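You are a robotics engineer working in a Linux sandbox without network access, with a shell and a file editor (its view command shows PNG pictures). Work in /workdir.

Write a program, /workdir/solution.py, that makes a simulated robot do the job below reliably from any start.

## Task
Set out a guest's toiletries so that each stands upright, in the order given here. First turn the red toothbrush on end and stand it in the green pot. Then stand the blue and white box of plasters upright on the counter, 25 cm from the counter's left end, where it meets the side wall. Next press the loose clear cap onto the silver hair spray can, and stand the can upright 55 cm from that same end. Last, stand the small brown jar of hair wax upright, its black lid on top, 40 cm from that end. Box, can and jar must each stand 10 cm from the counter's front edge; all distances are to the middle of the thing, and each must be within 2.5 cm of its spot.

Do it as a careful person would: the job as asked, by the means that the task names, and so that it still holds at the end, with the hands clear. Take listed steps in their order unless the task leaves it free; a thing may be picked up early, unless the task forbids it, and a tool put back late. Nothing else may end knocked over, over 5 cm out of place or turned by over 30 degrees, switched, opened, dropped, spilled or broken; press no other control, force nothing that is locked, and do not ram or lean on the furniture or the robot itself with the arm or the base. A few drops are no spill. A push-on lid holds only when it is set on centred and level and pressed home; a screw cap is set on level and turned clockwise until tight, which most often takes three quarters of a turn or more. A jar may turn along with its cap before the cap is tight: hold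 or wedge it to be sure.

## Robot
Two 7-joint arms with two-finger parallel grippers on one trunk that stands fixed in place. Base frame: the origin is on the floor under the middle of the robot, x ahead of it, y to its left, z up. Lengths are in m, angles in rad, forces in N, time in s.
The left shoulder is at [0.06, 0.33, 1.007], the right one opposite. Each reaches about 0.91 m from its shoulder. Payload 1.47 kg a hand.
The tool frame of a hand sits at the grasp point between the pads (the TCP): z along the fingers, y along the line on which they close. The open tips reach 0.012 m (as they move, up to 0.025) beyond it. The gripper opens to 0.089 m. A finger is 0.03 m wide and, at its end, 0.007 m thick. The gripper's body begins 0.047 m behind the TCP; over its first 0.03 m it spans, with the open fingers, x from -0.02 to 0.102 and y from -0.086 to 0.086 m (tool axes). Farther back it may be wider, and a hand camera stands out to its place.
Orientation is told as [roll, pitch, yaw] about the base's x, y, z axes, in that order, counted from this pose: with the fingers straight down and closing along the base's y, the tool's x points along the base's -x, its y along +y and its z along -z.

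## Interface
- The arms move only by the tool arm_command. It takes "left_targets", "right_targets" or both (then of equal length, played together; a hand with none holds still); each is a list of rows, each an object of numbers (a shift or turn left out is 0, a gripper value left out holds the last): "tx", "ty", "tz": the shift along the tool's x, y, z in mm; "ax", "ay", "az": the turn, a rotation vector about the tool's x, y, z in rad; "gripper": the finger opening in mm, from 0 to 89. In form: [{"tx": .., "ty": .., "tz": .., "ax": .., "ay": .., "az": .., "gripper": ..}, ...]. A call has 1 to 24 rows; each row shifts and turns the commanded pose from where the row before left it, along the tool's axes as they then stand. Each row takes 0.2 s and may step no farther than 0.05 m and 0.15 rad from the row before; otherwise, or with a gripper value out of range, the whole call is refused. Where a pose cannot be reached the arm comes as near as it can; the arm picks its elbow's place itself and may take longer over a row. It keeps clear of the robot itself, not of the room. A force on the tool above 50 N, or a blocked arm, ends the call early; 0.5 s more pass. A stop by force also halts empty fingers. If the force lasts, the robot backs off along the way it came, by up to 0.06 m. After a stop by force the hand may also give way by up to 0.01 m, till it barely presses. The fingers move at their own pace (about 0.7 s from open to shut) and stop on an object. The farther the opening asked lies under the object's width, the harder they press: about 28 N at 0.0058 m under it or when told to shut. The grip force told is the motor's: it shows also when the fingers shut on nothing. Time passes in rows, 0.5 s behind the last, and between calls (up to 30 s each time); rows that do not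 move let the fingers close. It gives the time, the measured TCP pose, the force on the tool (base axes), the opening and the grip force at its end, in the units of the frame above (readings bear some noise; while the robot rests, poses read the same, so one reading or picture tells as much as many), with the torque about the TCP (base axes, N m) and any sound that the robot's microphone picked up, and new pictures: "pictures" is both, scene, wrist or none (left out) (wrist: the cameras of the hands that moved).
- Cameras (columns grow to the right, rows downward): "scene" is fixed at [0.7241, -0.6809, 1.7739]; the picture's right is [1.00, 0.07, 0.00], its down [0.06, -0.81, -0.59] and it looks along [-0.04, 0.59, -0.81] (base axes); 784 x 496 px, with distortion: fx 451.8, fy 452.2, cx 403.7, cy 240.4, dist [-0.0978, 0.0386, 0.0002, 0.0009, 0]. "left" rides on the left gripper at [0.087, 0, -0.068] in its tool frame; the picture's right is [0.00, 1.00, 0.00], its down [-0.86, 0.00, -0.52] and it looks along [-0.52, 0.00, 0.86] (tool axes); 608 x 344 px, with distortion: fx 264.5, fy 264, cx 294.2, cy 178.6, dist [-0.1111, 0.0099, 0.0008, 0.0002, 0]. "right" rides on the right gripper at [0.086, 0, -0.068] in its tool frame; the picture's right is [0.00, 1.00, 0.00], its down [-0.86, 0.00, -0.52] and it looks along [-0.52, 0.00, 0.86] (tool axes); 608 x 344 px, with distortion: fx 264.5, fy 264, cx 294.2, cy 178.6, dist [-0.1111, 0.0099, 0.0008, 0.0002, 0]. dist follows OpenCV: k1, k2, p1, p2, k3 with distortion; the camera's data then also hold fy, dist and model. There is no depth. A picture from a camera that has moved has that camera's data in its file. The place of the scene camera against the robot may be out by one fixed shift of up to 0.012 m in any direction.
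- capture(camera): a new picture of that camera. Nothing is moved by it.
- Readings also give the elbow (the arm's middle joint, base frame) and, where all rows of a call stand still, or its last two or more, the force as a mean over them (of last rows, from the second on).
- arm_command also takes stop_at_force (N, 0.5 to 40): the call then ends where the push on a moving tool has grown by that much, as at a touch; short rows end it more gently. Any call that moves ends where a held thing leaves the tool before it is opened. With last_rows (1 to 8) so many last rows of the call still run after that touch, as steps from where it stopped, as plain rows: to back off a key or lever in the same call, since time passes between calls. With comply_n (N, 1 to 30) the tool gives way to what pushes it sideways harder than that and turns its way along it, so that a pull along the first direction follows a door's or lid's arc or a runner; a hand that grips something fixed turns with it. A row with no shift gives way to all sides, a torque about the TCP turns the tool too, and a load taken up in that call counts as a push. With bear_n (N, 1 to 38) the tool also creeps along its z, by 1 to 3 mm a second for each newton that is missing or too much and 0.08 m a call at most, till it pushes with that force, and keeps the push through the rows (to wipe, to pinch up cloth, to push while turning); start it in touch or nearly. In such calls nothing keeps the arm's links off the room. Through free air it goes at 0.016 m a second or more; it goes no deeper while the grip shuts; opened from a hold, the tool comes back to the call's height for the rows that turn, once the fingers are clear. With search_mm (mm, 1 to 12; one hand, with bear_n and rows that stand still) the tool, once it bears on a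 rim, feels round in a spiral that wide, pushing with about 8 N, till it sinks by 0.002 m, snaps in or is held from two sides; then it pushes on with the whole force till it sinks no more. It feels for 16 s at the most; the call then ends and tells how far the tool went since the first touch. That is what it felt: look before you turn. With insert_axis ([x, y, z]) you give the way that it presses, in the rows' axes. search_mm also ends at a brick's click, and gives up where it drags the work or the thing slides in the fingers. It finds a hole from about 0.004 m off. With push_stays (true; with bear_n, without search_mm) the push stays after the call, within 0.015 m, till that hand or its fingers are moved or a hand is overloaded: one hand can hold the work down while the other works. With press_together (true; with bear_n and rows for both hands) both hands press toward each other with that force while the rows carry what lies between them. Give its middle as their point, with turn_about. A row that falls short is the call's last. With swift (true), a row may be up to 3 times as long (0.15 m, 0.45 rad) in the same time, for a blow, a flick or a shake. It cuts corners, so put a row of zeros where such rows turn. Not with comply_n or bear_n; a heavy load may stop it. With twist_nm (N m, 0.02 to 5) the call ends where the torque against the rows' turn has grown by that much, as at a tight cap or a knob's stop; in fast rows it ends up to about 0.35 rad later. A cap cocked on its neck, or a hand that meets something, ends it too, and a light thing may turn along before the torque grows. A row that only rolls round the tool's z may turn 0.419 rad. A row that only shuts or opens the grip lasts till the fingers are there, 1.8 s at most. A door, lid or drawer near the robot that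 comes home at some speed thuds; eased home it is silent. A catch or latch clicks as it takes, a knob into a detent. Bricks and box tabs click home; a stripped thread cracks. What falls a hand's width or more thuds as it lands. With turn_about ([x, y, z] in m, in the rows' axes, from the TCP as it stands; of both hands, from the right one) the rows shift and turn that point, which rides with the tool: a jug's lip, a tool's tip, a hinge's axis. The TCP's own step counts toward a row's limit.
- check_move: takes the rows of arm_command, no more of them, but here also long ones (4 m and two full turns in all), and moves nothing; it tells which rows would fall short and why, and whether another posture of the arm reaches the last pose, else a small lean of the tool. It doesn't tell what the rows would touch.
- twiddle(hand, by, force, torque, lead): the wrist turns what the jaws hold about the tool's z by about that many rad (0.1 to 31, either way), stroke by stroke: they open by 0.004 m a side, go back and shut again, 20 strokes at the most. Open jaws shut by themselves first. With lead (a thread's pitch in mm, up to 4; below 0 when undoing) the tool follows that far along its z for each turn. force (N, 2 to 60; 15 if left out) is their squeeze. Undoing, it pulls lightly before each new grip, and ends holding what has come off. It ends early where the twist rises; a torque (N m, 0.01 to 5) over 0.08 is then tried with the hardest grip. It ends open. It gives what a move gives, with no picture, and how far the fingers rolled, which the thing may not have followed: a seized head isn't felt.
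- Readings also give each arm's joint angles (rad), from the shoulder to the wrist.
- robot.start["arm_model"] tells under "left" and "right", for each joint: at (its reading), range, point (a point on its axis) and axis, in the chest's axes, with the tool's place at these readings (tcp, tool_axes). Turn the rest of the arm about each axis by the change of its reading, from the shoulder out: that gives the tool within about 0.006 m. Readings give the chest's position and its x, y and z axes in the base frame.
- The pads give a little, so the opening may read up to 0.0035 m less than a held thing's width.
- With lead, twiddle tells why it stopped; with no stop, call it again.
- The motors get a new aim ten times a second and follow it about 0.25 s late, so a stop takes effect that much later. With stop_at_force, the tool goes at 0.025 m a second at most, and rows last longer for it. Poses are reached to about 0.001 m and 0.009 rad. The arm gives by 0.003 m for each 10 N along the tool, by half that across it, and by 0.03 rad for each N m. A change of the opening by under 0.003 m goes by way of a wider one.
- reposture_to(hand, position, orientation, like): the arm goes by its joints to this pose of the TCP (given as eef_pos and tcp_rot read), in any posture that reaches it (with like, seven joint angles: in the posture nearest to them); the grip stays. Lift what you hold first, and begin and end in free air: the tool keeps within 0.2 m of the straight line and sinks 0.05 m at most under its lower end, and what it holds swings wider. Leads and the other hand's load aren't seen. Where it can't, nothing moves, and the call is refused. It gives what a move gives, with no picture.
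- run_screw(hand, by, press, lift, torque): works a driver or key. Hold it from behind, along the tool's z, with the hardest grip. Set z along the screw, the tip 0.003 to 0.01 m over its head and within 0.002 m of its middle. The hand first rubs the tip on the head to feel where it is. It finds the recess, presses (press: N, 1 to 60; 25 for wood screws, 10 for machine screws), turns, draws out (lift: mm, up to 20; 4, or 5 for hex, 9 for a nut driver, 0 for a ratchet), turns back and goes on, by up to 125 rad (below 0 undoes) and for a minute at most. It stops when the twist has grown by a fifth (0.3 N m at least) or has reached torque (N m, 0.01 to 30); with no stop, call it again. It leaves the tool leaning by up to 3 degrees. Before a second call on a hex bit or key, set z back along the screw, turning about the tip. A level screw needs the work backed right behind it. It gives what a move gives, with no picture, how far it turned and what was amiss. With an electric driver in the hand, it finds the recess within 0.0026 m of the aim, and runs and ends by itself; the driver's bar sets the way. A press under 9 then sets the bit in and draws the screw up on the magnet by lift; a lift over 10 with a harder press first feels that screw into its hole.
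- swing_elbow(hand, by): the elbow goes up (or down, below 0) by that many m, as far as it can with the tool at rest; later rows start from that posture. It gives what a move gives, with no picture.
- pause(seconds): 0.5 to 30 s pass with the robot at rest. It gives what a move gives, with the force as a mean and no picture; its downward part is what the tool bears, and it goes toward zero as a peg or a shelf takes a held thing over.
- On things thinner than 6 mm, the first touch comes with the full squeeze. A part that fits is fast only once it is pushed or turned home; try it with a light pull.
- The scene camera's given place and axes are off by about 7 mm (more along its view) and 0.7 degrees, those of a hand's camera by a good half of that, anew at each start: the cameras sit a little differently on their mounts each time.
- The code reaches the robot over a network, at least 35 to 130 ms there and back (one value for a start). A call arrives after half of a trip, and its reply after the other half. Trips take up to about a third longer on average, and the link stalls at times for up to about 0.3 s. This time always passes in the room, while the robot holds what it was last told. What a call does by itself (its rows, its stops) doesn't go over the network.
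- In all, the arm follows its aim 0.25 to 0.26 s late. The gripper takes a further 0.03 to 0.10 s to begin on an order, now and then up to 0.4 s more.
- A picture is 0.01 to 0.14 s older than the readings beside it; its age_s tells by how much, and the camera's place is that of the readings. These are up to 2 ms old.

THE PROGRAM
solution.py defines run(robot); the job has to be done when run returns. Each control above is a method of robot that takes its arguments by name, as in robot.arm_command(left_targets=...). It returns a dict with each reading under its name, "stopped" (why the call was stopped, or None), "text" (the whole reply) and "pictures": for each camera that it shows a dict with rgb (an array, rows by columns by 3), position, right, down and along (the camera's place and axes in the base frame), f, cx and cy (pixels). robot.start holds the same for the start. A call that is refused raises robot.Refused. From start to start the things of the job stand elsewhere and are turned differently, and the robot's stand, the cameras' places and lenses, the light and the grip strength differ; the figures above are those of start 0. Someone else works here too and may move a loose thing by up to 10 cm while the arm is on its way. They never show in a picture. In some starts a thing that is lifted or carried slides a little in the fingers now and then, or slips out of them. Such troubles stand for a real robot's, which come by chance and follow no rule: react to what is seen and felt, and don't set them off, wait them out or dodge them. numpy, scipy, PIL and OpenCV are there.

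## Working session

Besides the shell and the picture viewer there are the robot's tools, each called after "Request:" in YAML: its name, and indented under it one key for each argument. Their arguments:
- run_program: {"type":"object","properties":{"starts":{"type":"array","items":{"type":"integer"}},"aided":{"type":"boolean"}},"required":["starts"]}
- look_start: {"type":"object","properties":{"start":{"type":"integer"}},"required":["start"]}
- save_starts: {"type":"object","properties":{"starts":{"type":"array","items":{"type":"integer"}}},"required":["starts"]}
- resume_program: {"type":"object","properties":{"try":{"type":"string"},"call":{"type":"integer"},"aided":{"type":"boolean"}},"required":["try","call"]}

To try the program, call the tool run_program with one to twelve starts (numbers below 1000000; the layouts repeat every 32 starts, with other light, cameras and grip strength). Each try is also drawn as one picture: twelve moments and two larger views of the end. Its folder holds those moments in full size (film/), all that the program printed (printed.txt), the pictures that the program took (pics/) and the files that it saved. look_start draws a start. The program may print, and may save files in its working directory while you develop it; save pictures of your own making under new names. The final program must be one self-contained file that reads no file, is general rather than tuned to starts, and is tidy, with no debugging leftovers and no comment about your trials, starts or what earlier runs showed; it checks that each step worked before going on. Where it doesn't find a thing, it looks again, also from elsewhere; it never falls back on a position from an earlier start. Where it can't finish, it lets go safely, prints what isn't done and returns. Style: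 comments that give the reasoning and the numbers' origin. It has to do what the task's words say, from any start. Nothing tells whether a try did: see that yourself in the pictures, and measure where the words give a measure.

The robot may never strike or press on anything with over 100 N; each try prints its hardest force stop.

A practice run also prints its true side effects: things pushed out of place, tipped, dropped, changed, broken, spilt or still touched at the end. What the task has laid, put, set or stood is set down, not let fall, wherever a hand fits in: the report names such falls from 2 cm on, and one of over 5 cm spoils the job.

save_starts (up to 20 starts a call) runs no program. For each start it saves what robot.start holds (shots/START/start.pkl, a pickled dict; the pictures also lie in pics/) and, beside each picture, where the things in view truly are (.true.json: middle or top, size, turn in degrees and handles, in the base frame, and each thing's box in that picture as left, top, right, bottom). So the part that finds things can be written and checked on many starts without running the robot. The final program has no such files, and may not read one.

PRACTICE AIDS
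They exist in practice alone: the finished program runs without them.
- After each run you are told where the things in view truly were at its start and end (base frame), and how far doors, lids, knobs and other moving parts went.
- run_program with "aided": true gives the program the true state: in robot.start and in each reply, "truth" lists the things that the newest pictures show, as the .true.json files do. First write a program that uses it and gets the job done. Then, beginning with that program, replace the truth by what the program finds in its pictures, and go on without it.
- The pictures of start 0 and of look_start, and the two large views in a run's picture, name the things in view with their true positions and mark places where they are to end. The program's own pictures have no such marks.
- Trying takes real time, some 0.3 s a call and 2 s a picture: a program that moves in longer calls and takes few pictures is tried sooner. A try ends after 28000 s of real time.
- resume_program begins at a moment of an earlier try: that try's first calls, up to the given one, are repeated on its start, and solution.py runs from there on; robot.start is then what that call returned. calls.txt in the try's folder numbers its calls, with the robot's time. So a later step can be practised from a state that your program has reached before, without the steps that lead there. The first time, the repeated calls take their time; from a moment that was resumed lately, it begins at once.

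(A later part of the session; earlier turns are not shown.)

```bash
cd /workdir/dev; cat parts/60_job.py
```

```text
# ---------------------------------------------------------------------------
# The job
# ---------------------------------------------------------------------------

ATTEMPTS = 10       # for each step
ON_SPOT = 0.018     # of the task's 0.025, the rest is left for the cameras' error
TOUCH = 2.5         # well over the force reading's noise of 0.5
PRESS = 16          # the cap snaps on at 10 to 13; from about 17 on, the pads slide on it


@dataclass
class Goal:
    """Where a held thing is to go. poses(held) gives the hand's end poses and their costs."""
    place: np.ndarray
    poses: object
    rise: float = LIFT      # the way ends this far above, and the rest is felt for
    into: tuple = ()        # the thing that it goes into or onto


class NoWay(Trouble):
    def __init__(self, name, goal):
        super().__init__(f"neither hand can bring the {name} to its place")
        self.name, self.goal = name, goal


class Job:
    def __init__(self, robot):
        self.world = World(robot)
        self.things = self.world.things
        self.cap_holds = False

    # --- Goals -------------------------------------------------------------

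    def spot(self, name):
        return self.world.counter.place(FROM_EDGE, FROM_WALL[name])

    def onto_spot(self, name):
        """The task's spot or, if something stands close by, a place as near to it as may be."""
        shifts = np.vstack([[0, 0], 0.013 * turn(2, np.arange(8) * np.pi / 4)[:, :2, 0]])

        def poses(held):
            ends = holding_poses(held, self.spot(name) + shifts)
            cost = np.repeat(300 * np.hypot(*shifts.T), len(HEADINGS))
            # The box looks best with its face to the front.
            return ends, cost + (name == "box") * 0.5 * np.abs(np.cos(ends[:, HEADING] - self.world.counter.yaw))
        return Goal(self.spot(name), poses)

    def aside(self, name, near=None, away=(), lay=False):
        """A place with room all round, off the task's spots and well away from some other
        places, as near as may be to where the thing is or to a given place."""
        from_edge, from_wall = lattice(np.arange(0.08, 0.27, 0.03), np.arange(0.12, 1.05, 0.03)).T
        beside_sink = (from_edge < 0.18) | (from_wall < 0.55)
        places = self.world.counter.place(from_edge[beside_sink], from_wall[beside_sink])
        taken = [thing.centre[:2] for other, thing in self.things.items() if other != name]
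        taken += [self.spot(other) for other in FROM_WALL]
        wanted = [0.16 if "brush" in (name, other) else 0.11 for other in self.things if other != name]
        wanted += [0.11] * len(FROM_WALL) + [0.2] * len(away)
        lack = np.clip(wanted - np.linalg.norm(places[:, None] - [*taken, *away], axis=2), 0, None)
        if near is None:
            near = self.holder(name).pose[:2] if self.holder(name) else self.things[name].centre[:2]
        cost = 5 * np.linalg.norm(places - near, axis=1) + 60 * lack.max(1)
        best = np.argsort(cost)[:8]

        def poses(held):
            leans = (-np.pi / 2, np.pi / 2) if lay or name == "brush" else (0,)
            ends = np.vstack([holding_poses(held, places[best], lean=lean) for lean in leans])
            return ends, np.tile(np.repeat(cost[best], len(HEADINGS)), len(leans)) + np.abs(ends[:, TILT])
        return Goal(places[best[0]], poses)

    def into_pot(self):
        """Let go upright, the brush would fall against the rim and its foot skid across the pot.
        So it is set in leaning by 0.17 rad, which brings it within 6 mm of the rim."""
        def poses(held):
            ends = []
            for lean in (-0.17, 0.17):
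                leaning = holding_poses(held, self.things["pot"].centre[:2], COUNTER_Z + POT_FLOOR, lean)
                # Its foot stands 5 mm off the pot's middle, and its own middle 16 mm farther out.
                leaning[:, :2] += 0.021 * unit((tool_axes(leaning) @ held.up)[:, :2])
                ends.append(leaning)
            ends = np.vstack(ends)
            return ends, np.abs(ends[:, TILT])
        # Its foot passes 25 mm over the rim, which allows for a slide in the fingers.
        return Goal(self.things["pot"].centre[:2], poses, 2 * HALF["pot"][2] - POT_FLOOR + 0.025, ("pot",))

    def onto_can(self):
        def poses(held):
            ends = holding_poses(held, self.things["can"].centre[:2], COUNTER_Z + CAP_SEAT)
            return ends, np.zeros(len(ends))
        return Goal(self.things["can"].centre[:2], poses, 2 * HALF["can"][2] - CAP_SEAT + 0.025, ("can",))

    # --- Taking hold -------------------------------------------------------

    def holder(self, name):
        return next((hand for hand in self.world.hands if hand.held and hand.held.name == name), None)

    def plan_pick(self, hand, name, goal, without):
        """The best grasp from which the thing can go on to its goal, and the route to above it."""
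        thing, world = self.things[name], self.world
        grasps = grasps_of(thing)
        gap = grasps[0].opening
        poses = np.array([grasp.pose for grasp in grasps])
        top = thing.centre[2] + thing.depth()
        rise = np.maximum(0.05, top + HOVER + lowest_tip(poses[:, TILT], gap) - poses[:, Z])
        descent = subdivide(np.stack([raised(poses, rise), poses], 1), 0.02, 1)
        cost = tightness(world.scene(hand, without, near=(name,)).hand_clearance(descent, gap), begins_tight=False)
        cost += [grasp.cost for grasp in grasps]
        ways = plan_travel(world.scene(hand, without), hand, raised(poses, rise), cost, gap, poses[:, None])
        best, tried = (np.inf, None, None), set()
        for total, i, route, joints in ways:
            kind = tuple(np.round(poses[i, HEADING:] * [1, 20, 20]))     # like grasps fare alike
            if kind in tried:
                continue
            tried.add(kind)
            grasp = replace(grasps[i], pose=raised(route[-1], -rise[i]))
            carry = plan_carry(world.scene(hand, (name, *without), reserve=True), hand, joints, grasp.pose,
                               grasp.held, grasp.width, *goal.poses(grasp.held), goal.rise, goal.into)
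            if carry and total + carry[0] < best[0]:
                best = total + carry[0], grasp, route
            if len(tried) >= (4 if best[1] else 24):
                break
        return best[1:]

    def expect(self, thing, within):
        """Raise unless a thing was seen where it was, and that close."""
        if thing.name in self.world.missing:
            raise Trouble(f"the {thing.name} is not where it was")
        now = self.things[thing.name]
        if np.linalg.norm(now.centre - thing.centre) > within or np.trace(now.axes.T @ thing.axes) < 2.9:
            raise Trouble(f"the {thing.name} has moved")
        return now

    def choose(self, name, goal, without=()):
        """Hand, grasp and route to take a thing to its goal, were some others not there; or None."""
        # The hand on whose side the thing and its goal lie gets the first try.
        for hand in self.world.hands[::1 if self.things[name].centre[Y] + goal.place[Y] > -0.1 else -1]:
            self.world.stand_by(self.world.other(hand))
            grasp, route = self.plan_pick(hand, name, goal, without)
            if grasp:
                return hand, grasp, route
        return None

    def make_way(self, name, goal):
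        """No hand can take a thing to its goal: move a neighbour aside, or bring the two closer."""
        ends = np.array([self.things[name].centre[:2], goal.place])
        for other in [other for other in self.things if other not in (name, "brush", "pot", *goal.into)]:
            close = np.linalg.norm(ends - self.things[other].centre[:2], axis=1).min() < 0.2
            if close and self.choose(name, goal, without=(other,)):
                return self.put(other, self.aside(other, away=ends))
        if np.linalg.norm(ends[0] - ends[1]) > 0.2 or "can" not in goal.into:
            return self.put(name, self.aside(name, near=goal.place))
        return self.put("can", self.aside("can", near=self.spot("can"), away=ends[1:]))

    def pick(self, name, goal):
        world, thing = self.world, self.things[name]
        choice = self.choose(name, goal)
        if choice is None:
            raise NoWay(name, goal)
        hand, grasp, route = choice

        hand.grip(grasp.opening)
        known = dict(self.things)
        if route[-2, Z] > route[-1, Z] + 0.04:
            self.go(hand, route[1:-1])
            world.look(hand)
            for other in known.values():
                self.expect(other, 0.02)
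            route = route[-2:]
        self.go(hand, route[1:])
        world.look(hand, name)
        for other in known.values():
            self.expect(other, 0.02)

        # The grasp follows what the close look tells.
        now = self.things[name]
        swing = now.axes @ thing.axes.T
        pose = grasp.pose.copy()
        pose[:3] = now.centre + swing @ (pose[:3] - thing.centre)
        pose[HEADING] += np.arctan2(swing[1, 0], swing[0, 0])
        hover = raised(pose, hand.pose[Z] - pose[Z])
        self.go(hand, [hover])
        try:
            self.close_on(hand, now, pose, grasp)
        except Trouble:
            hand.grip(grasp.opening)
            hand.move([hover], 0.02)
            raise
        return hand

    def close_on(self, hand, thing, pose, grasp):
        if hand.feel(raised(pose, 0.003), 4, 0.01):
            self.world.missing.add(thing.name)
            raise Trouble(f"the hand met something on its way down to the {thing.name}")
        self.world.track(self.world.view(hand), thing.name)
        self.expect(thing, 0.008)
        if thing.name == "brush":
            # Its neck is so low that the tips have to feel for the counter and stay just off it.
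            hand.grip(0.016)
            hand.feel(raised(pose, -0.008), 2, 0.002)
            hand.move([raised(hand.pose, 0.0007)])
        else:
            hand.move([pose])
        hand.grip(0)
        # The pads give by up to 3.5 mm.
        if not max(grasp.width - 0.007, 0.003) < hand.gap < grasp.width + 0.008:
            self.world.missing.add(thing.name)
            raise Trouble(f"the fingers missed the {thing.name}")
        held = grasp.held.moved(pose[:3], tool_axes(pose)).seen_from(*hand.measured())
        held.centre[1] = grasp.held.centre[1]       # the fingers centre it
        hand.held, hand.width = held, hand.gap
        del self.things[thing.name]

    # --- Carrying and setting down -----------------------------------------

    def go(self, hand, route, *steps, **options):
        stopped = hand.move(route, *steps, **options)
        self.check_hold(hand)
        if stopped:
            raise Trouble(f"the {hand.side} arm was stopped: {stopped}")

    def check_hold(self, hand):
        """Raise if the fingers have closed up, as the held thing is gone then."""
        if hand.held and hand.gap < 0.6 * hand.width:
            name = hand.held.name
            self.let_go(hand)
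            self.world.missing.add(name)
            raise Trouble(f"the {name} slipped out of the fingers")

    def carry(self, hand, goal):
        """Bring the held thing over its goal, allowing for slides in the fingers and for things
        that were moved meanwhile. Returns the end pose, which then lies straight below."""
        world = self.world
        for _ in range(5):
            world.stand_by(world.other(hand))
            plan = plan_carry(world.scene(hand), hand, hand.joints, hand.pose, hand.held, hand.width,
                              *goal.poses(hand.held), goal.rise, goal.into)
            if plan is None:
                raise Trouble(f"no way to carry the {hand.held.name}")
            _, route, end = plan
            chosen = np.argmin(np.abs(wrap(goal.poses(hand.held)[0] - end)).sum(1))
            known = dict(self.things)
            self.go(hand, route[1:2], 0.015)
            self.go(hand, route[2:-1], 0.02, 0.1)
            # A thing that has slid down in the fingers meets what is under it early.
            if hand.feel(route[-1], 6, 0.02):
                self.go(hand, [raised(hand.pose, LIFT)], 0.015)
            self.check_hold(hand)
            views = world.look(hand, *goal.into)
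            if world.missing.intersection(goal.into):
                raise Trouble(f"the {goal.into[0]} is not where it was")
            if goal.into:
                # The hand's own camera sees the cap well, but the thin brush only edge on.
                hand.held, _ = fit_in_hand(views[:1 + (hand.held.name == "brush")], hand.held, hand.measured())
            change = wrap(goal.poses(hand.held)[0][chosen] - end)
            shifted = max(np.linalg.norm(self.things[name].centre - known[name].centre) for name in known)
            if np.linalg.norm(change[:2]) < 0.008 and abs(change[TILT]) < 0.06 and shifted < 0.015:
                end = end + change
                self.go(hand, [raised(end, hand.pose[Z] - end[Z])], 0.003, 0.03)
                return end
        raise Trouble(f"the {hand.held.name} does not come to rest over its place")

    def let_go(self, hand):
        """Open the fingers and draw back. The thing is taken to be where it was held."""
        thing = hand.held.moved(*hand.measured())
        hand.grip(hand.width + 0.025)
        hand.held = None
        self.things[thing.name] = thing
        self.world.range.pop(thing.name, None)
        return thing

    def set_down(self, hand, end, goal):
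        """Lower the held thing until it rests, let go, and withdraw."""
        touched = hand.feel(raised(end, -0.03), TOUCH)
        self.check_hold(hand)
        for name in goal.into:
            # The last chance to see that it was moved meanwhile.
            centre = self.things[name].centre
            self.world.track(self.world.view(self.world.other(hand)), name)
            touched &= name not in self.world.missing and np.linalg.norm(self.things[name].centre - centre) < 0.015
        if not touched or hand.pose[Z] > end[Z] + 0.03:
            hand.move([raised(end, goal.rise)], 0.015)
            raise Trouble(f"the {hand.held.name} did not come down on its place")
        away = withdrawn(hand.pose, hand.held)
        thing = self.let_go(hand)
        self.go(hand, [away], 0.02)
        return thing

    def put(self, name, goal):
        """Move a thing to a goal on the counter, and see that it rests there."""
        hand = self.holder(name) or self.pick(name, goal)
        thing = self.set_down(hand, self.carry(hand, goal), goal)
        self.things[name] = settled(thing)
        self.world.look(hand, name)

    # --- The steps ---------------------------------------------------------

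    def pot_brush(self):
        goal = self.into_pot()
        hand = self.holder("brush") or self.pick("brush", goal)
        self.set_down(hand, self.carry(hand, goal), goal)
        self.see_into_pot(hand)

    def see_into_pot(self, hand):
        """The red handle in the pot shows only from above."""
        world, pot = self.world, self.things["pot"].centre
        world.stand_by(world.other(hand))
        world.overhead(hand, pot[1], world.counter.measure(pot)[0])
        view = world.view(hand)
        world.track(view, "pot")
        world.find([view], ["brush"])

    def stand(self, name, spot):
        for other in [name for name in ("can", "capped", "cap", "jar", "box") if name in self.things]:
            there = standing(name, self.spot(spot)).distance(self.things[other].balls()[:, :3].T)
            if other != name and not self.holder(name) and (there - self.things[other].balls()[:, 3]).min() < -0.004:
                self.put(other, self.aside(other))
        if name in self.things and self.things[name].up[2] < -0.7:
            self.put(name, self.aside(name, lay=True))      # no hand turns it over in one go
        else:
            self.put(name, self.onto_spot(spot))

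    def cap_can(self):
        for name in ("can", "cap", "capped"):
            if name in self.things and not self.things[name].upright:
                return self.put(name, self.aside(name))
        if "capped" in self.things:
            # The cap has come down on the can, or the can has fallen, so it may be loose.
            return self.press_home(self.pick("capped", self.onto_spot("can")))
        goal = self.onto_can()
        hand = self.holder("cap") or self.pick("cap", goal)
        end = self.carry(hand, goal)
        touched = hand.feel(raised(end, -0.025), 3)
        self.check_hold(hand)
        # The cap first meets the can 2 mm above its seat. Far higher up, it is on the dome or the button.
        if not touched or hand.pose[Z] > end[Z] + 0.015:
            self.go(hand, [raised(end, goal.rise)], 0.01)
            raise Trouble("the cap did not go onto the can")
        tool = hand.measured()
        hand.held = standing("capped", hand.held.moved(*tool).centre).seen_from(*tool)
        del self.things["can"]
        return self.press_home(hand)

    def press_home(self, hand):
        """Press the cap down and try it: it is home if the can's weight of 1.6 N comes up with it."""
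        can = standing("can", hand.held.moved(*hand.measured()).centre)
        hand.feel(raised(hand.pose, -0.022), PRESS, 0.001)
        self.check_hold(hand)
        position, axes = hand.measured()
        hand.held = standing("capped", can.centre).seen_from(position, axes)
        self.go(hand, [raised(hand.pose, position[Z] + LIFT - hand.pose[Z])], 0.005)
        self.cap_holds = hand.load() > 0.9
        if not self.cap_holds:
            cap = standing("cap", can.centre).moved(CAP_SEAT * UP, np.eye(3))
            hand.held, self.things["can"] = cap.seen_from(position, axes), can
            self.go(hand, [raised(hand.pose, self.onto_can().rise - LIFT)], 0.01)
            raise Trouble("the cap does not hold on the can")

    def stands(self, name, spot):
        thing = self.things.get(name)
        return (thing is not None and thing.upright and name not in self.world.missing
                and np.linalg.norm(thing.centre[:2] - self.spot(spot)) < ON_SPOT)

    def steps_left(self):
        steps = [("stand the toothbrush in the pot", self.world.potted, self.pot_brush),
                 ("stand the box on its spot", self.stands("box", "box"), lambda: self.stand("box", "box")),
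                 ("press the cap onto the can", self.cap_holds, self.cap_can),
                 ("stand the can on its spot", self.stands("capped", "can"), lambda: self.stand("capped", "can")),
                 ("stand the jar on its spot", self.stands("jar", "jar"), lambda: self.stand("jar", "jar"))]
        return [(what, action) for what, done, action in steps if not done]

    def empty_hands(self):
        """Put down whatever is held: close by if there is a way, else straight below."""
        for hand in self.world.hands:
            try:
                if hand.held:
                    self.put(hand.held.name, self.aside(hand.held.name))
            except Trouble:
                if hand.held:
                    hand.feel(raised(hand.pose, COUNTER_Z - hand.pose[Z]), TOUCH)
                    self.world.missing.add(self.let_go(hand).name)
                    hand.move([raised(hand.pose, 0.06)], 0.02)

    def last_look(self):
        """With both hands clear above the counter, check everything once more."""
        world, (left, right) = self.world, self.world.hands
        self.see_into_pot(right)
        world.stand_by(right)
        world.overhead(left, self.spot("jar")[1])
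        view = world.view(left)
        world.missing |= {"box", "capped", "jar"} - world.track(view)

    def run(self):
        world, attempts = self.world, {}
        world.survey()
        checked = False
        while True:
            if world.missing:
                self.empty_hands()
                self.cap_holds &= "capped" not in world.missing
                world.find_missing()
            steps = self.steps_left()
            if checked and not steps:
                return
            what, action = steps[0] if steps else ("check the result", self.last_look)
            attempts[what] = attempts.get(what, 0) + 1
            if attempts[what] > ATTEMPTS:
                raise Stuck(f"too many attempts to {what}")
            try:
                try:
                    action()
                except NoWay as blocked:
                    self.make_way(blocked.name, blocked.goal)
            except Trouble as trouble:
                print(f"Starting anew, as {trouble}.")
                # What fails twice with one grasp is tried with a fresh one.
                if attempts[what] % 2 == 0:
                    self.empty_hands()
            checked = not steps and not world.missing


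def run(robot):
    job = Job(robot)
    try:
        job.run()
        print("Done: the toothbrush stands in the pot, and box, capped can and jar stand on their spots.")
    except (Stuck, robot.Refused) as reason:
        job.empty_hands()
        print(f"Stopped: {reason}. Not done: {'; '.join(what for what, _ in job.steps_left())}.")
```

```bash
cd /workdir/dev; cat ed.py build.sh spy.py lv.py rp.py lg.sh; echo ------; cat t_hand.py; echo -----; cat dry.py
```

```text
def sub(f,a,b,n=1):
    f=F(f); s=open(f).read(); assert s.count(a)>=1,(f,a); open(f,'w').write(s.replace(a,b,n))
def cut(f,a,b,new):
    f=F(f); s=open(f).read(); i=s.index(a); j=s.index(b,i) if b else len(s); open(f,'w').write(s[:i]+new+s[j:])
def F(f):
    import glob
    return glob.glob(f'/workdir/dev/parts/{f}_*.py')[0] if isinstance(f,int) else f
#!/bin/bash
# usage: build.sh [dev]
cd /workdir/dev
python - "$@" <<'PY'
import glob,sys
src='\n\n\n'.join(open(f).read().strip('\n') for f in sorted(glob.glob('parts/[1-6]*.py')))+'\n'
if len(sys.argv)>1: src+=open('spy.py').read()
compile(src,'solution.py','exec'); open('/workdir/solution.py','w').write(src); print(len(src.splitlines()),'lines')
PY


# ======================= dev wrapper =======================
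import time, pickle, os, sys, traceback
NAMES={'brush':'toothbrush','pot':'toothbrush pot','box':'box of plasters','can':'hair spray can','cap':'hair spray cap','jar':'hair wax tin'}
LOG=None; SPY=None
def log(*a):
    print(f'[{SPY.n:3d} {SPY.state["t"]:6.1f}]',*a,file=LOG,flush=True)
class Spy:
    def __init__(s,robot):
        s._r=robot; s.start=robot.start; s.Refused=robot.Refused; s.T={}; s.log=[]; s.state=dict(robot.start); s.note=''; s.n=0; s.job=None; s.events=[]
    def _take(s,rep):
        s.state.update({k:v for k,v in rep.items() if k not in('pictures','truth','arm_model')})
        for t in rep.get('truth') or []:
            if 'centre' not in t and t['name']=='toothbrush pot': t=dict(t,centre=[t['top'][0],t['top'][1],0.866])
            o=s.T.get(t['name'])
            if o and 'centre' in t and t['name'] in NAMES.values() and np.linalg.norm(np.subtract(o['centre'],t['centre']))>0.004:
                d=[np.linalg.norm(np.subtract(s.state[h+'_eef_pos'],t['centre'])) for h in('left','right')]
                if min(d)>0.16: log(f"  !! {t['name']} moved {o['centre']} -> {t['centre']} tilt {t.get('tilt')} yaw {o.get('yaw')}->{t.get('yaw')} hands {np.round(d,2)}")
            s.T[t['name']]=t
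        for c,p in (rep.get('pictures') or {}).items():
            if c=='scene': continue
            p=dict(p); p['png']=cv2.imencode('.png',p.pop('rgb'))[1]
            e=dict(cam=c,pic=p,state=dict(s.state),truth=dict(s.T),fresh=[t['name'] for t in rep.get('truth') or []],note=s.note,n=s.n)
            if s.job:
                w=s.job.world; pk=lambda t:t and (t.name,t.centre.copy(),t.axes.copy())
                e.update(things=[pk(t) for t in w.things.values()],held={h.side:pk(h.held) for h in w.hands},mounts={h.side:h.mount for h in w.hands},counter=w.counter and (w.counter.corner,w.counter.yaw),balls={h.side:h.balls() for h in w.hands})
            s.log.append(e)
        if rep.get('stopped') and 'as much as was asked' not in rep['stopped']: log('  !! stop:',rep['stopped'])
        for l in rep['text'].splitlines():
            if l.startswith('heard'): log('  ',l)
    def __getattr__(s,n):
        f=getattr(s._r,n)
        def g(**k):
            rep=f(**k); s.n+=1; s._take(rep); return rep
        return g
def mm(v): return np.round(np.asarray(v)*1000,1).tolist()
def r2(v): return np.round(np.asarray(v,float),2).tolist()
def err(th):
    t=SPY.T.get(NAMES.get('can' if th.name=='capped' else th.name))
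    if not t: return ''
    return f"err {mm(th.centre-t['centre'])} tilt {t.get('tilt')} yaw {t.get('yaw')}"
def desc(th): return f"{th.name} {mm(th.centre)} up {r2(th.up)} x {r2(th.axes[:,0])} {err(th)}"
def wrap_fn(owner,name,after=None,before=None):
    f=owner[name] if isinstance(owner,dict) else getattr(owner,name)
    def g(*a,**k):
        if before: before(*a,**k)
        t0=time.process_time(); r=f(*a,**k)
        if after: after(r,time.process_time()-t0,*a,**k)
        return r
    if isinstance(owner,dict): owner[name]=g
    else: setattr(owner,name,g)
G=globals()
wrap_fn(G,'fit_on_counter',lambda r,t,v,th,pl,*a:log(f'      fit n={len(pl)} v={len(v)} d={np.linalg.norm(v[-1].position-r[0].centre):.2f} s={r[1]:.2f}',desc(r[0])))
wrap_fn(G,'fit_in_pot',lambda r,t,v,pot:log(f'      inpot s={r[1]:.2f}',desc(r[0])))
wrap_fn(G,'fit_in_hand',lambda r,t,v,held,tool:log(f'    inhand s={r[1]:.2f} shift {mm(r[0].centre-held.centre)} turn {np.arcsin(np.cross(held.up,r[0].up)[1]):.3f} | old {err(held.moved(*tool))} | new {err(r[0].moved(*tool))}'))
wrap_fn(G,'calibrated',lambda r,t,v:log('   calib',mm(r[0]),round(r[1],2)))
wrap_fn(G,'find_counter',lambda r,t,v:log('   counter',mm(r[0].corner),round(r[0].yaw,4),round(r[1],2),'true',SPY.T.get('short counter') and mm(np.add(SPY.T['short counter']['top'][:2],[-.385,.31]))))
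wrap_fn(World,'view',None,lambda w,h,*a:log('    view',h.side,len(SPY.log),r2(h.pose)))
wrap_fn(World,'find_missing',None,lambda w:w.missing and (log('!! find missing',w.missing),SPY.events.append('missing '+','.join(w.missing))))
wrap_fn(World,'travel',lambda r,t,w,h,*a:r or log('!! no travel',h.side))
wrap_fn(Job,'plan_pick',lambda r,t,j,h,n,g,w:log('plan_pick',h.side,n,r[0] and r2(r[0].pose),f'{t:.1f}s'))
wrap_fn(Job,'close_on',lambda r,t,j,h,*a:log('  holding',h.held.name,round(h.gap,4),err(h.held.moved(*h.measured()))))
wrap_fn(Job,'carry',lambda r,t,j,h,*a:log('  carried to',r2(r),round(h.gap,4),f'{t:.1f}s',h.held.name,err(h.held.moved(*h.measured()))))
wrap_fn(Job,'let_go',lambda r,t,j,h,*a:log('  let go',desc(r)))
wrap_fn(Hand,'feel',lambda r,t,h,p,f,*a:log('   feel',f,r,'short of aim',mm(h.measured()[0]-p[:3]),'F',h.read('force').tolist(),'gap',round(h.gap,4)))
wrap_fn(Hand,'unbend',lambda r,t,h:(log('!! unbent',r2(h.joints),r2(h.pose)),SPY.events.append('unbend')),lambda h:log('!! unbend',r2(h.joints),r2(h.pose)))
wrap_fn(Hand,'load',lambda r,t,h,*a:log('   load',r))
wrap_fn(Job,'make_way',None,lambda j,n,g:(log('!! make way',n),SPY.events.append('make way '+n)))
_ti=Trouble.__init__
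def _t(self,m): log('!! TROUBLE',m); _ti(self,m)
Trouble.__init__=_t
_ji=Job.__init__
def _j(self,r): _ji(self,r); SPY.job=self
Job.__init__=_j
_run=run
def run(robot):
    global LOG,SPY
    LOG=open('log.txt','w'); SPY=Spy(robot); SPY._take(robot.start)
    if os.path.exists('/workdir/dev/hook.py'): exec(open('/workdir/dev/hook.py').read(),G)
    try: _run(SPY)
    except Exception: traceback.print_exc(file=LOG); print(traceback.format_exc()[-600:])
    finally:
        if SPY.events: print(SPY.events)
        if SPY.job and SPY.job.world.counter:
            for t in SPY.job.things.values(): log('END',desc(t))
        pickle.dump(SPY.log,open('log.pkl','wb')); LOG.close()
# helpers to view logged pictures of new-style runs
import sys,pickle,numpy as np,cv2
sys.path.insert(0,'/workdir/dev')
from vis import *
_L={}
def log(run):
    if run not in _L: _L[run]=pickle.load(open(glob.glob(f'/workdir/runs/{run}/log.pkl')[0],'rb'))
    return _L[run]
def V(run,i):
    L=log(run); e=L[i]; c=e['cam']; p=dict(e['pic']); p['rgb']=cv2.imdecode(p['png'],1)
    m=(e.get('mounts') or L[-1]['mounts'])[c]
    v=S.View(p,tool(e['state'],c),e['state'][c+'_finger_gap'],m)
    if 'balls' in e: v.hide(*e['balls']['left' if c=='right' else 'right'])
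    v.e=e; v.things={t[0]:S.Thing(*t) for t in e.get('things',[])}
    v.held={s:S.Thing(*t).moved(*tool(e['state'],s)) for s,t in e.get('held',{}).items() if t}
    return v
def sheet(ims,cols,out):
    h,w=ims[0].shape[:2]; ims=[cv2.resize(i,(w,h)) for i in ims]
    while len(ims)%cols: ims.append(np.zeros_like(ims[0]))
    cv2.imwrite(out,np.vstack([np.hstack(ims[k:k+cols]) for k in range(0,len(ims),cols)]))
if __name__=='__main__':
    ims=[]
    for a in sys.argv[1:]:
        run,idx=a.split(':')
        for i in map(int,idx.split(',')):
            v=V(run,i); im=show(v); im[v.shown<.5]=im[v.shown<.5]*.8+[40,0,0]
            for t in v.things.values(): draw(v,t,im,col=(0,200,0))
            for t in v.held.values(): draw(v,t,im,col=(0,255,255))
            cv2.putText(im,f'{run[-9:]} {i} {v.e["cam"]}',(10,20),0,.6,(0,255,255),2); ims.append(im)
    sheet(ims,2,'/tmp/v.png')
# rebuild a Job from a logged picture entry
import pickle,glob,sys,types,numpy as np
src='\n\n\n'.join(open(f).read().strip('\n') for f in sorted(glob.glob('/workdir/dev/parts/[1-6]*.py')))+'\n'
open('/tmp/rp_all.py','w').write(src); S=types.ModuleType('rp_all'); sys.modules['rp_all']=S; exec(compile(src,'/tmp/rp_all.py','exec'),S.__dict__)
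def r2(v): return np.round(np.asarray(v,float),2).tolist()
def job(run,i):
    e=pickle.load(open(f'/workdir/runs/{run}/log.pkl','rb'))[i]
    st=pickle.load(open(f'/workdir/shots/{int(run.split("start")[1])%32}/start.pkl','rb'))
    R=types.SimpleNamespace(start=dict(e['state'],arm_model=st['arm_model']))
    j=S.Job(R); w=j.world; w.counter=S.Counter(*e['counter'])
    for t in e['things']: w.things[t[0]]=S.Thing(*t)
    for h in w.hands:
        t=e['held'][h.side]; h.held=t and S.Thing(*t); h.width=h.gap; h.mount=e['mounts'][h.side]
    j.e=e; return j
def index(run,n):
    return [i for i,e in enumerate(pickle.load(open(f'/workdir/runs/{run}/log.pkl','rb'))) if e['n']==n][0]
#!/bin/bash
# lg.sh run from to : log without routine fits
awk -v a=${2:-0} -v b=${3:-9999} '{n=substr($0,2,3)+0; if(n>=a && n<=b) print}' /workdir/runs/$1/log.txt | grep -v "${4:-fit n=1 v=1\|  view }" | sed 's/up \[0.0, 0.0, 1.0\] x \[1.0, 0.0, 0.0\] //; s/ \+/ /g' | cut -c1-210
------
from lv import *
import os
import time
rng=np.random.default_rng(0); which=sys.argv[1]
for run in sorted(os.path.basename(p) for p in glob.glob('/workdir/runs/01[2-9]*')):
    L=log(run); idx=[i for i,e in enumerate(L) if any(t and t[0]==which for t in e.get('held',{}).values())]
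    if not idx: continue
    side=[s for s,t in L[idx[0]]['held'].items() if t][0]; own=V(run,idx[0]); assert own.e['cam']==side
    vs=[own]
    if which=='brush': vs.append(V(run,idx[2] if len(idx)>2 and L[idx[2]]['n']<=L[idx[0]]['n']+4 and L[idx[2]]['cam']!=side else idx[1]))
    tl=tool(own.e['state'],side); held=S.Thing(*own.e['held'][side]); T=np.array(own.e['truth'][NAMES[which]]['centre']); out=[]
    for k in range(5):
        a=0 if k<3 else rng.uniform(-1,1)*(1 if which=='brush' else .3); d=rng.uniform(-1,1,3)*[.012,0,.015]*(k>0)
        h=held.moved(d,S.turn(1,a)); t0=time.time(); f,s=S.fit_in_hand(vs,h,tl); w=f.moved(*tl)
        out.append(f"{s:.2f} e{np.linalg.norm(w.centre-T)*1000:4.1f} xy{np.linalg.norm((w.centre-T)[:2])*1000:4.1f} a{np.arcsin(np.cross(held.up,f.up)[1]):5.2f}")
    print(run[-9:],' | '.join(out),f'{time.time()-t0:.1f}s')
-----
# kinematic stand-in for the robot: checks plans on the saved starts (no perception)
import pickle,json,sys,glob,types,time,numpy as np
from scipy.spatial.transform import Rotation as Rot
src='\n\n\n'.join(open(f).read().strip('\n') for f in sorted(glob.glob('/workdir/dev/parts/[1-6]*.py')))+'\n'
open('/tmp/dry_all.py','w').write(src); S=types.ModuleType('dry_all'); sys.modules['dry_all']=S; exec(compile(src,'/tmp/dry_all.py','exec'),S.__dict__)
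NAMES={'brush':'toothbrush','pot':'toothbrush pot','box':'box of plasters','can':'hair spray can','cap':'hair spray cap','jar':'hair wax tin'}
def r2(v): return np.round(np.asarray(v,float),2).tolist()
class Fake:
    class Refused(Exception):pass
    def __init__(s,i):
        s.start=pickle.load(open(f'/workdir/shots/{i}/start.pkl','rb')); T={}
        for c in ['scene','left','right']:
            for t in json.load(open(f'/workdir/shots/{i}/pics/000_{c}.true.json'))['things']:
                if 'centre' not in t and t['name']=='toothbrush pot': t=dict(t,centre=t['top'],yaw=0)
                T.setdefault(t['name'],t)
        j=T['hair wax tin']['centre']; T.setdefault('hair spray cap',dict(name='hair spray cap',centre=[j[0],j[1]+.1,.846],yaw=0))
        s.st={k:v for k,v in s.start.items() if k not in('pictures','truth')}; s.st.update(text='',stopped=None)
        s.arm={h:S.Arm(s.start['arm_model'][h],[0,0,1.007],np.eye(3)) for h in('left','right')}
        c=T['short counter']['top']; s.counter=S.Counter(np.array([c[0]-.385,c[1]+.31]),0.0); s.things={}; s.rows=0; s.out=[]; s.w=0; s.heavy=0
        for n,N in NAMES.items():
            c=np.array(T[N]['centre']); yaw=np.radians(T[N].get('yaw',0))
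            s.things[n]=S.resting(n,S.turn(2,yaw)@S.turn(1,np.pi/2)).moved(c*[1,1,0],np.eye(3)) if n=='brush' else S.standing(n,c,yaw if n=='box' else 0)
    def arm_command(s,left_targets=None,right_targets=None,**k):
        h='left' if left_targets else 'right'; rows=left_targets or right_targets; s.rows+=len(rows)
        p=np.array(s.st[h+'_eef_pos']);R=Rot.from_euler('xyz',s.st[h+'_tcp_rot']).as_matrix()@np.diag([-1.,1,-1]); path=[]
        for r in rows:
            d=np.array([r.get(k,0) for k in('tx','ty','tz')])/1000;a=np.array([r.get(k,0) for k in('ax','ay','az')])
            assert np.linalg.norm(d)<=0.05 and np.linalg.norm(a)<=0.15,(d,a)
            p=p+R@d;R=R@Rot.from_rotvec(a).as_matrix(); path.append(S.pose_from(p,R,0))
            if 'gripper' in r: s.st[h+'_finger_gap']=r['gripper']/1000 or s.w
        q=s.arm[h].follow(np.array(s.st[h+'_joint angles']),np.array([path]))[0][0,-1]
        s.st[h+'_joint angles']=q;s.st[h+'_eef_pos']=p;s.st[h+'_tcp_rot']=Rot.from_matrix(R@np.diag([-1.,1,-1])).as_euler('xyz')
        return dict(s.st)
    def reposture_to(s,hand,position,orientation,like):
        q=np.array(s.st[hand+'_joint angles']); q[4]=S.wrap(q[4]+np.pi); q[5]*=-1; q[6]=S.wrap(q[6]+np.pi); s.out.append('UNBEND')
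        R=Rot.from_euler('xyz',orientation).as_matrix()@np.diag([-1.,1,-1]); s.st[hand+'_joint angles']=s.arm[hand].follow(q,np.array([[S.pose_from(position,R,0)]*4]))[0][0,-1]
        return dict(s.st)
    def pause(s,**k):
        f=[0,0,-1.8]
        return dict(s.st,**{'left_mean force':f,'right_mean force':f})
def patch():
    W,J,H=S.World,S.Job,S.Hand
    W.view=lambda w,h,p=None:None; W.look=lambda w,h,e=None:(e=="pot" and h.pose[2]>1.03 and w.watch(w.other(h),e) or None,None); W.track=lambda w,v,e=None:set(w.things)
    S.find_counter=lambda v:(F.counter,1); S.fit_in_hand=lambda v,held,tool:(held,.3)
    def find(w,v,names):
        for n in names:
            if n not in w.things: w.things[n]=F.things[n]
            w.missing.discard(n)
        return not w.missing
    W.find=find
    def feel(h,pose,force,step=0.004):
        if force in(4,6): h.move([pose]); return False
        h.move([S.raised(pose,{2:0.008,S.TOUCH:0.03,3:0.027}.get(force,0.02))]); return True
    H.feel=feel
    co=J.close_on
    def close_on(j,hand,thing,pose,grasp): F.w=grasp.width; F.out.append(f'{hand.side[0]}:{thing.name}{r2(pose[3:])}'); return co(j,hand,thing,pose,grasp)
    J.close_on=close_on
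    tr=W.travel
    def travel(w,h,g,c):
        r=tr(w,h,g,c)
        if not r: F.out.append(f'NOTRAVEL {h.side} {r2(g[0])}')
        return r
    W.travel=travel
patch()
def go(i,change=None):
    global F
    F=Fake(i); t=time.time()
    if change: change(F)
    import io,contextlib; b=io.StringIO()
    with contextlib.redirect_stdout(b): S.run(F)
    txt=b.getvalue().strip().replace('\n',' | '); ok='Done:' in txt
    return ok,f"{i} {'ok' if ok else 'FAIL'} rows {F.rows} {time.time()-t:.0f}s {' '.join(F.out)} {txt.split('Done:')[0].split('Not done')[0]}"
if __name__=='__main__':
    for i in map(int,sys.argv[1:]): print(go(i)[1],flush=True)
```

```bash
cd /workdir/dev; grep -H '!!' ../runs/014*/log.txt | cut -c1-200; ls ../runs | tail -30; df -h /workdir | tail -1
```

```text
../runs/014_start41/log.txt:[ 88  171.9] !! TROUBLE the cap is not where it was
../runs/014_start41/log.txt:[ 88  171.9] !! find missing {'cap'}
../runs/014_start49/log.txt:[  8   17.5] !! find missing {'brush'}
../runs/014_start54/log.txt:[ 92  192.4] !! TROUBLE the cap does not hold on the can
../runs/014_start54/log.txt:[112  227.5] !! TROUBLE the cap does not come to rest over its place
../runs/014_start63/log.txt:[104  195.6] !! TROUBLE the box has moved
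../runs/014_start63/log.txt:[115  227.9] !! TROUBLE the capped did not come down on its place
../runs/014_start63/log.txt:[120  242.6] !! find missing {'capped'}
007_start34
007_start35
007_start38
007_start39
007_start40
008_start41
009_start41
010_start33
011_start41
011_start42
012_start41
012_start42
012_start43
012_start44
013_start41
013_start42
013_start45
013_start46
013_start47
013_start48
014_start41
014_start47
014_start49
014_start50
014_start51
014_start52
014_start53
014_start54
014_start55
014_start63
/dev/vda        252G  2.6G   79G   4% /
```

```bash
cd /workdir/dev; for r in ../runs/01[2-4]*; do echo "== $(basename $r)"; grep -h "inhand\|let go brush\|inpot\|carried.*brush" $r/log.txt | head -8 | grep -v "cap" | sed 's/ \+/ /g' | cut -c1-230 | tail -3; done 2>/dev/null | head -90
```

```text
== 012_start41
[ 80 164.2] inpot s=0.40 brush [639.4, -371.1, 914.3] up [0.21, -0.11, 0.97] x [-0.0, 0.99, 0.11] err [3.4, -0.1, -1.7] tilt 77 yaw -26.0
[101 199.2] inhand s=0.39 before=0.06 shift [-9.8, -0.0, 27.8] turn 0.050 | old err [-0.4, -8.5, 17.1] tilt 0 yaw -90.0 | new err [-0.4, 6.0, -8.5] tilt 0 yaw -90.0
[122 238.8] inhand s=0.13 before=0.03 shift [-2.3, 0.0, -4.9] turn 0.043 | old err [2.3, -1.6, -5.0] tilt 1 yaw -73.0 | new err [0.0, 0.7, -0.7] tilt 1 yaw -73.0
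== 012_start42
[ 40 91.9] inpot s=0.59 brush [565.2, -281.6, 913.2] up [0.08, 0.27, 0.96] x [0.0, 0.96, -0.27] err [-0.8, 0.4, -1.8] tilt 74 yaw 74.0
[ 57 120.4] inhand s=0.37 before=0.27 shift [-49.7, 0.0, 19.5] turn -0.619 | old err [0.3, -3.1, -0.0] tilt 0 yaw -90.0 | new err [0.3, -52.7, -19.7] tilt 0 yaw -90.0
[ 79 167.7] inhand s=0.22 before=0.20 shift [-2.0, 0.0, 0.4] turn 0.003 | old err [0.4, -1.8, -0.3] tilt 0 yaw 93.0 | new err [-0.1, -0.0, -1.1] tilt 0 yaw 93.0
== 012_start43
[113 211.7] inhand s=0.32 before=0.31 shift [-0.3, 0.0, 0.9] turn -0.009 | old err [0.5, 0.1, 11.8] tilt 0 yaw 143.0 | new err [0.4, 0.4, 10.9] tilt 0 yaw 143.0
[134 236.5] inhand s=0.41 before=0.40 shift [-0.6, -0.0, 0.2] turn 0.006 | old err [-0.3, -0.0, 2.2] tilt 0 yaw -90.0 | new err [-0.6, 0.5, 2.0] tilt 0 yaw -90.0
[143 253.7] inpot s=0.48 brush [527.7, -121.9, 914.3] up [-0.13, 0.2, 0.97] x [0.0, 0.98, -0.2] err [0.7, -1.9, -1.7] tilt 77 yaw 121.0
== 012_start44
[ 91 173.1] inhand s=0.30 before=0.28 shift [1.0, -0.0, -3.2] turn -0.005 | old err [0.5, 0.0, 11.2] tilt 0 yaw 93.0 | new err [0.5, 1.0, 14.4] tilt 0 yaw 93.0
[112 198.9] inhand s=0.27 before=0.27 shift [-0.0, 0.0, -0.6] turn 0.008 | old err [-0.1, -0.5, 1.1] tilt 0 yaw -120.0 | new err [-0.1, -0.5, 1.7] tilt 0 yaw -120.0
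[120 212.9] inpot s=0.78 brush [643.4, -219.4, 903.6] up [0.16, 0.49, 0.86] x [0.0, 0.87, -0.49] err [1.4, 1.6, -1.4] tilt 57 yaw 71.0
== 013_start41
[ 38 88.6] inpot s=0.32 brush [627.3, -380.7, 915.2] up [0.1, -0.16, 0.98] x [-0.0, 0.99, 0.17] err [0.3, 2.3, -0.8] tilt 79 yaw -59.0
[ 55 117.4] inhand s=0.34 before=0.29 shift [-1.6, -0.0, 0.5] turn 0.016 | old err [-0.0, -0.8, -0.1] tilt 0 yaw -90.0 | new err [-0.0, -2.1, -1.2] tilt 0 yaw -90.0
[ 77 180.5] inhand s=0.22 before=0.20 shift [-0.4, 0.0, 0.1] turn 0.021 | old err [-0.2, -0.0, 0.1] tilt 0 yaw -60.0 | new err [-0.5, 0.0, -0.0] tilt 0 yaw -60.0
== 013_start42
[ 87 176.1] inhand s=0.21 before=0.08 shift [2.2, -0.0, -4.9] turn -0.009 | old err [-0.1, 1.0, 11.7] tilt 0 yaw 99.0 | new err [0.2, -0.1, 17.0] tilt 0 yaw 99.0
[109 201.9] inhand s=0.43 before=0.42 shift [0.5, 0.0, -0.2] turn 0.003 | old err [0.5, 0.0, 1.1] tilt 0 yaw -60.0 | new err [0.8, -0.3, 1.3] tilt 0 yaw -60.0
[118 219.8] inpot s=0.42 brush [564.2, -281.2, 914.4] up [0.06, 0.23, 0.97] x [0.0, 0.97, -0.23] err [-1.8, -0.2, -0.6] tilt 76 yaw 76.0
== 013_start45
[ 83 158.5] inhand s=0.18 before=0.18 shift [-12.5, -0.0, 4.5] turn 0.154 | old err [-0.2, 0.3, -0.1] tilt 0 yaw -90.0 | new err [3.0, -11.8, -4.6] tilt 0 yaw -90.0
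[ 92 175.9] inhand s=0.29 before=0.28 shift [-0.1, -0.0, -0.6] turn -0.003 | old err [-0.2, -0.3, 11.1] tilt 1 yaw -69.0 | new err [-0.2, -0.4, 11.7] tilt 1 yaw -69.0
[113 201.6] inhand s=0.38 before=0.35 shift [-11.6, 0.0, -15.2] turn -0.677 | old err [-0.1, -0.1, 1.9] tilt 0 yaw -105.0 | new err [-6.0, -10.2, 17.0] tilt 0 yaw -105.0
== 013_start46
[ 80 147.1] inhand s=0.32 before=0.24 shift [-43.5, -0.0, 14.1] turn -0.600 | old err [-0.1, -2.9, -0.3] tilt 1 yaw -90.0 | new err [-0.1, -46.3, -14.5] tilt 1 yaw -90.0
[102 183.4] inhand s=0.17 before=0.05 shift [0.6, 0.0, -11.8] turn -0.009 | old err [-0.1, -0.2, -12.3] tilt 1 yaw -60.0 | new err [0.1, 0.4, -0.5] tilt 1 yaw -60.0
[106 188.0] inhand s=0.17 before=0.16 shift [3.5, 0.0, 2.8] turn -0.121 | old err [0.1, 0.5, -0.4] tilt 0 yaw -60.0 | new err [1.0, 3.9, -3.1] tilt 0 yaw -60.0
== 013_start47
[ 34 74.3] let go brush [522.1, -332.7, 916.3] up [0.04, -0.16, 0.99] x [0.25, -0.95, -0.17] err [-0.9, 1.3, 0.3] tilt 78 yaw -73.0
[ 39 86.2] inpot s=0.39 brush [523.8, -334.9, 915.1] up [0.06, -0.19, 0.98] x [-0.0, 0.98, 0.19] err [0.8, -0.9, -0.9] tilt 78 yaw -73.0
[ 56 115.5] inhand s=0.13 before=0.06 shift [-11.9, 0.0, -16.3] turn 0.219 | old err [-0.3, -3.1, 0.4] tilt 0 yaw -90.0 | new err [-0.2, -12.2, 18.5] tilt 0 yaw -90.0
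== 013_start48
[ 85 157.2] inhand s=0.27 before=0.27 shift [-1.2, -0.0, -0.2] turn 0.003 | old err [0.1, -0.1, 10.9] tilt 1 yaw -155.0 | new err [-0.2, -1.2, 11.1] tilt 1 yaw -155.0
[106 183.1] inhand s=0.37 before=0.33 shift [-7.6, 0.0, -19.2] turn -0.661 | old err [-0.4, 0.3, 1.8] tilt 0 yaw -105.0 | new err [-4.3, -6.4, 21.0] tilt 0 yaw -105.0
[114 197.1] inpot s=0.40 brush [538.0, -299.8, 914.9] up [0.08, 0.19, 0.98] x [0.0, 0.98, -0.19] err [4.0, 3.2, -0.1] tilt 76 yaw 64.0
== 014_start41
[ 39 88.5] inpot s=0.38 brush [625.3, -382.8, 914.7] up [0.12, -0.19, 0.98] x [-0.0, 0.98, 0.19] err [1.3, 1.2, -0.3] tilt 76 yaw -59.0
[108 231.8] inhand s=0.14 shift [0.0, 0.0, 0.0] turn 0.000 | old err [-0.3, -1.0, -0.6] tilt 0 yaw -90.0 | new err [-0.3, -1.0, -0.6] tilt 0 yaw -90.0
[148 295.5] inpot s=0.28 brush [624.4, -382.1, 914.3] up [0.12, -0.2, 0.97] x [-0.0, 0.98, 0.2] err [0.4, 1.9, -0.7] tilt 76 yaw -59.0
== 014_start47
[ 39 86.7] inpot s=0.39 brush [528.8, -335.0, 912.2] up [0.18, -0.26, 0.95] x [-0.0, 0.97, 0.26] err [0.8, -2.0, -1.8] tilt 73 yaw -58.0
[ 79 152.0] inhand s=0.12 shift [0.0, 0.0, 0.0] turn 0.000 | old err [-0.1, -0.7, -0.1] tilt 0 yaw -120.0 | new err [-0.1, -0.7, -0.1] tilt 0 yaw -120.0
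[119 213.6] inpot s=0.46 brush [529.0, -334.1, 912.6] up [0.17, -0.25, 0.95] x [-0.0, 0.97, 0.25] err [1.0, -1.1, -1.4] tilt 73 yaw -58.0
== 014_start49
[ 47 115.6] inpot s=0.50 brush [568.3, -183.8, 913.7] up [0.09, 0.25, 0.97] x [0.0, 0.97, -0.25] err [1.3, 1.2, -1.3] tilt 75 yaw 68.0
[ 86 183.0] inhand s=0.04 shift [0.0, 0.0, 0.0] turn 0.000 | old err [-0.2, 0.3, -0.5] tilt 0 yaw -74.0 | new err [-0.2, 0.3, -0.5] tilt 0 yaw -74.0
[125 242.9] inpot s=0.43 brush [567.9, -183.5, 913.6] up [0.1, 0.25, 0.96] x [0.0, 0.97, -0.25] err [0.9, 1.5, -1.4] tilt 75 yaw 68.0
== 014_start50
[ 36 81.8] inpot s=0.48 brush [618.6, -70.1, 913.2] up [0.05, 0.27, 0.96] x [0.0, 0.96, -0.27] err [1.6, 1.9, -1.8] tilt 75 yaw 75.0
[ 77 146.0] inhand s=0.22 shift [0.0, 0.0, 0.0] turn 0.000 | old err [-0.4, -0.4, -2.6] tilt 2 yaw -178.0 | new err [-0.4, -0.4, -2.6] tilt 2 yaw -178.0
[117 210.2] inpot s=0.44 brush [618.3, -70.5, 913.1] up [0.08, 0.27, 0.96] x [0.0, 0.96, -0.27] err [1.3, 1.5, -1.9] tilt 75 yaw 75.0
== 014_start51
[ 41 97.6] inpot s=0.50 brush [597.0, -163.5, 913.8] up [-0.01, 0.26, 0.97] x [0.0, 0.97, -0.26] err [1.0, 2.5, -1.2] tilt 76 yaw 92.0
[ 83 170.7] inhand s=0.11 shift [1.9, -0.0, -2.6] turn 0.000 | old err [-0.2, -0.3, 0.1] tilt 0 yaw 15.0 | new err [-1.8, -1.2, 2.7] tilt 0 yaw 15.0
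[123 234.6] inpot s=0.56 brush [596.5, -165.4, 914.2] up [-0.02, 0.24, 0.97] x [0.0, 0.97, -0.24] err [0.5, 0.6, -0.8] tilt 76 yaw 92.0
== 014_start52
[ 40 88.0] inpot s=0.42 brush [624.4, -265.2, 914.4] up [0.16, 0.17, 0.97] x [0.0, 0.99, -0.17] err [3.4, 1.8, -0.6] tilt 75 yaw 46.0
[ 81 151.2] inhand s=0.26 shift [0.0, 0.0, 0.0] turn 0.000 | old err [-0.5, -0.6, -0.8] tilt 0 yaw -180.0 | new err [-0.5, -0.6, -0.8] tilt 0 yaw -180.0
[121 214.5] inpot s=0.37 brush [623.2, -267.1, 914.5] up [0.14, 0.18, 0.97] x [0.0, 0.98, -0.18] err [2.2, -0.1, -0.5] tilt 75 yaw 46.0
== 014_start53
[ 43 109.5] inpot s=0.83 brush [566.5, -30.4, 905.0] up [-0.14, 0.46, 0.87] x [0.0, 0.88, -0.47] err [0.5, 2.6, 0.0] tilt 57 yaw 107.0
[ 83 176.2] inhand s=0.23 shift [0.6, 0.0, -3.6] turn 0.000 | old err [0.4, -0.1, -2.4] tilt 0 yaw -44.0 | new err [0.9, -0.3, 1.2] tilt 0 yaw -44.0
[123 237.8] inpot s=0.86 brush [566.4, -30.8, 905.1] up [-0.14, 0.46, 0.87] x [0.0, 0.88, -0.47] err [0.4, 2.2, 0.1] tilt 57 yaw 107.0
== 014_start54
[ 86 175.6] inhand s=0.12 shift [1.2, 0.0, -5.2] turn 0.000 | old err [10.4, 5.7, -6.5] tilt 19 yaw -179.0 | new err [7.9, 4.3, -2.0] tilt 19 yaw -179.0
[ 95 195.6] inhand s=0.15 shift [-16.0, -0.0, 22.2] turn 0.199 | old err [7.5, 4.6, -8.1] tilt 19 yaw -179.0 | new err [27.2, 15.8, -23.5] tilt 19 yaw -179.0
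[100 205.0] inhand s=0.17 shift [5.9, 0.0, -11.1] turn 0.400 | old err [31.0, 17.8, -16.2] tilt 31 yaw 179.0 | new err [21.6, 12.5, -9.8] tilt 31 yaw 179.0
== 014_start55
[ 77 158.1] inhand s=0.21 shift [0.1, -0.0, -5.0] turn 0.127 | old err [0.5, -0.9, 0.2] tilt 0 yaw -90.0 | new err [0.4, -0.9, 5.2] tilt 0 yaw -90.0
[ 81 163.6] inhand s=0.18 shift [0.6, 0.0, 1.0] turn -0.058 | old err [-0.4, 0.5, 4.6] tilt 7 yaw -90.0 | new err [-0.5, 1.0, 3.6] tilt 7 yaw -90.0
[121 221.7] inpot s=0.26 brush [515.2, -178.7, 914.2] up [0.17, -0.17, 0.97] x [-0.0, 0.99, 0.17] err [0.2, 0.3, -1.8] tilt 77 yaw -42.0
== 014_start63
[ 79 146.0] inhand s=0.29 shift [-7.1, 0.0, -9.5] turn 0.389 | old err [-5.2, -9.5, -5.5] tilt 21 yaw -152.0 | new err [-0.1, -0.9, 0.7] tilt 21 yaw -152.0
[ 83 152.5] inhand s=0.19 shift [0.0, 0.0, 0.0] turn 0.000 | old err [-0.7, -1.1, 0.2] tilt 1 yaw -150.0 | new err [-0.7, -1.1, 0.2] tilt 1 yaw -150.0
[ 86 156.9] inhand s=0.18 shift [0.0, 0.0, 0.0] turn 0.000 | old err [-0.8, -0.8, -0.1] tilt 1 yaw -150.0 | new err [-0.8, -0.8, -0.1] tilt 1 yaw -150.0
```

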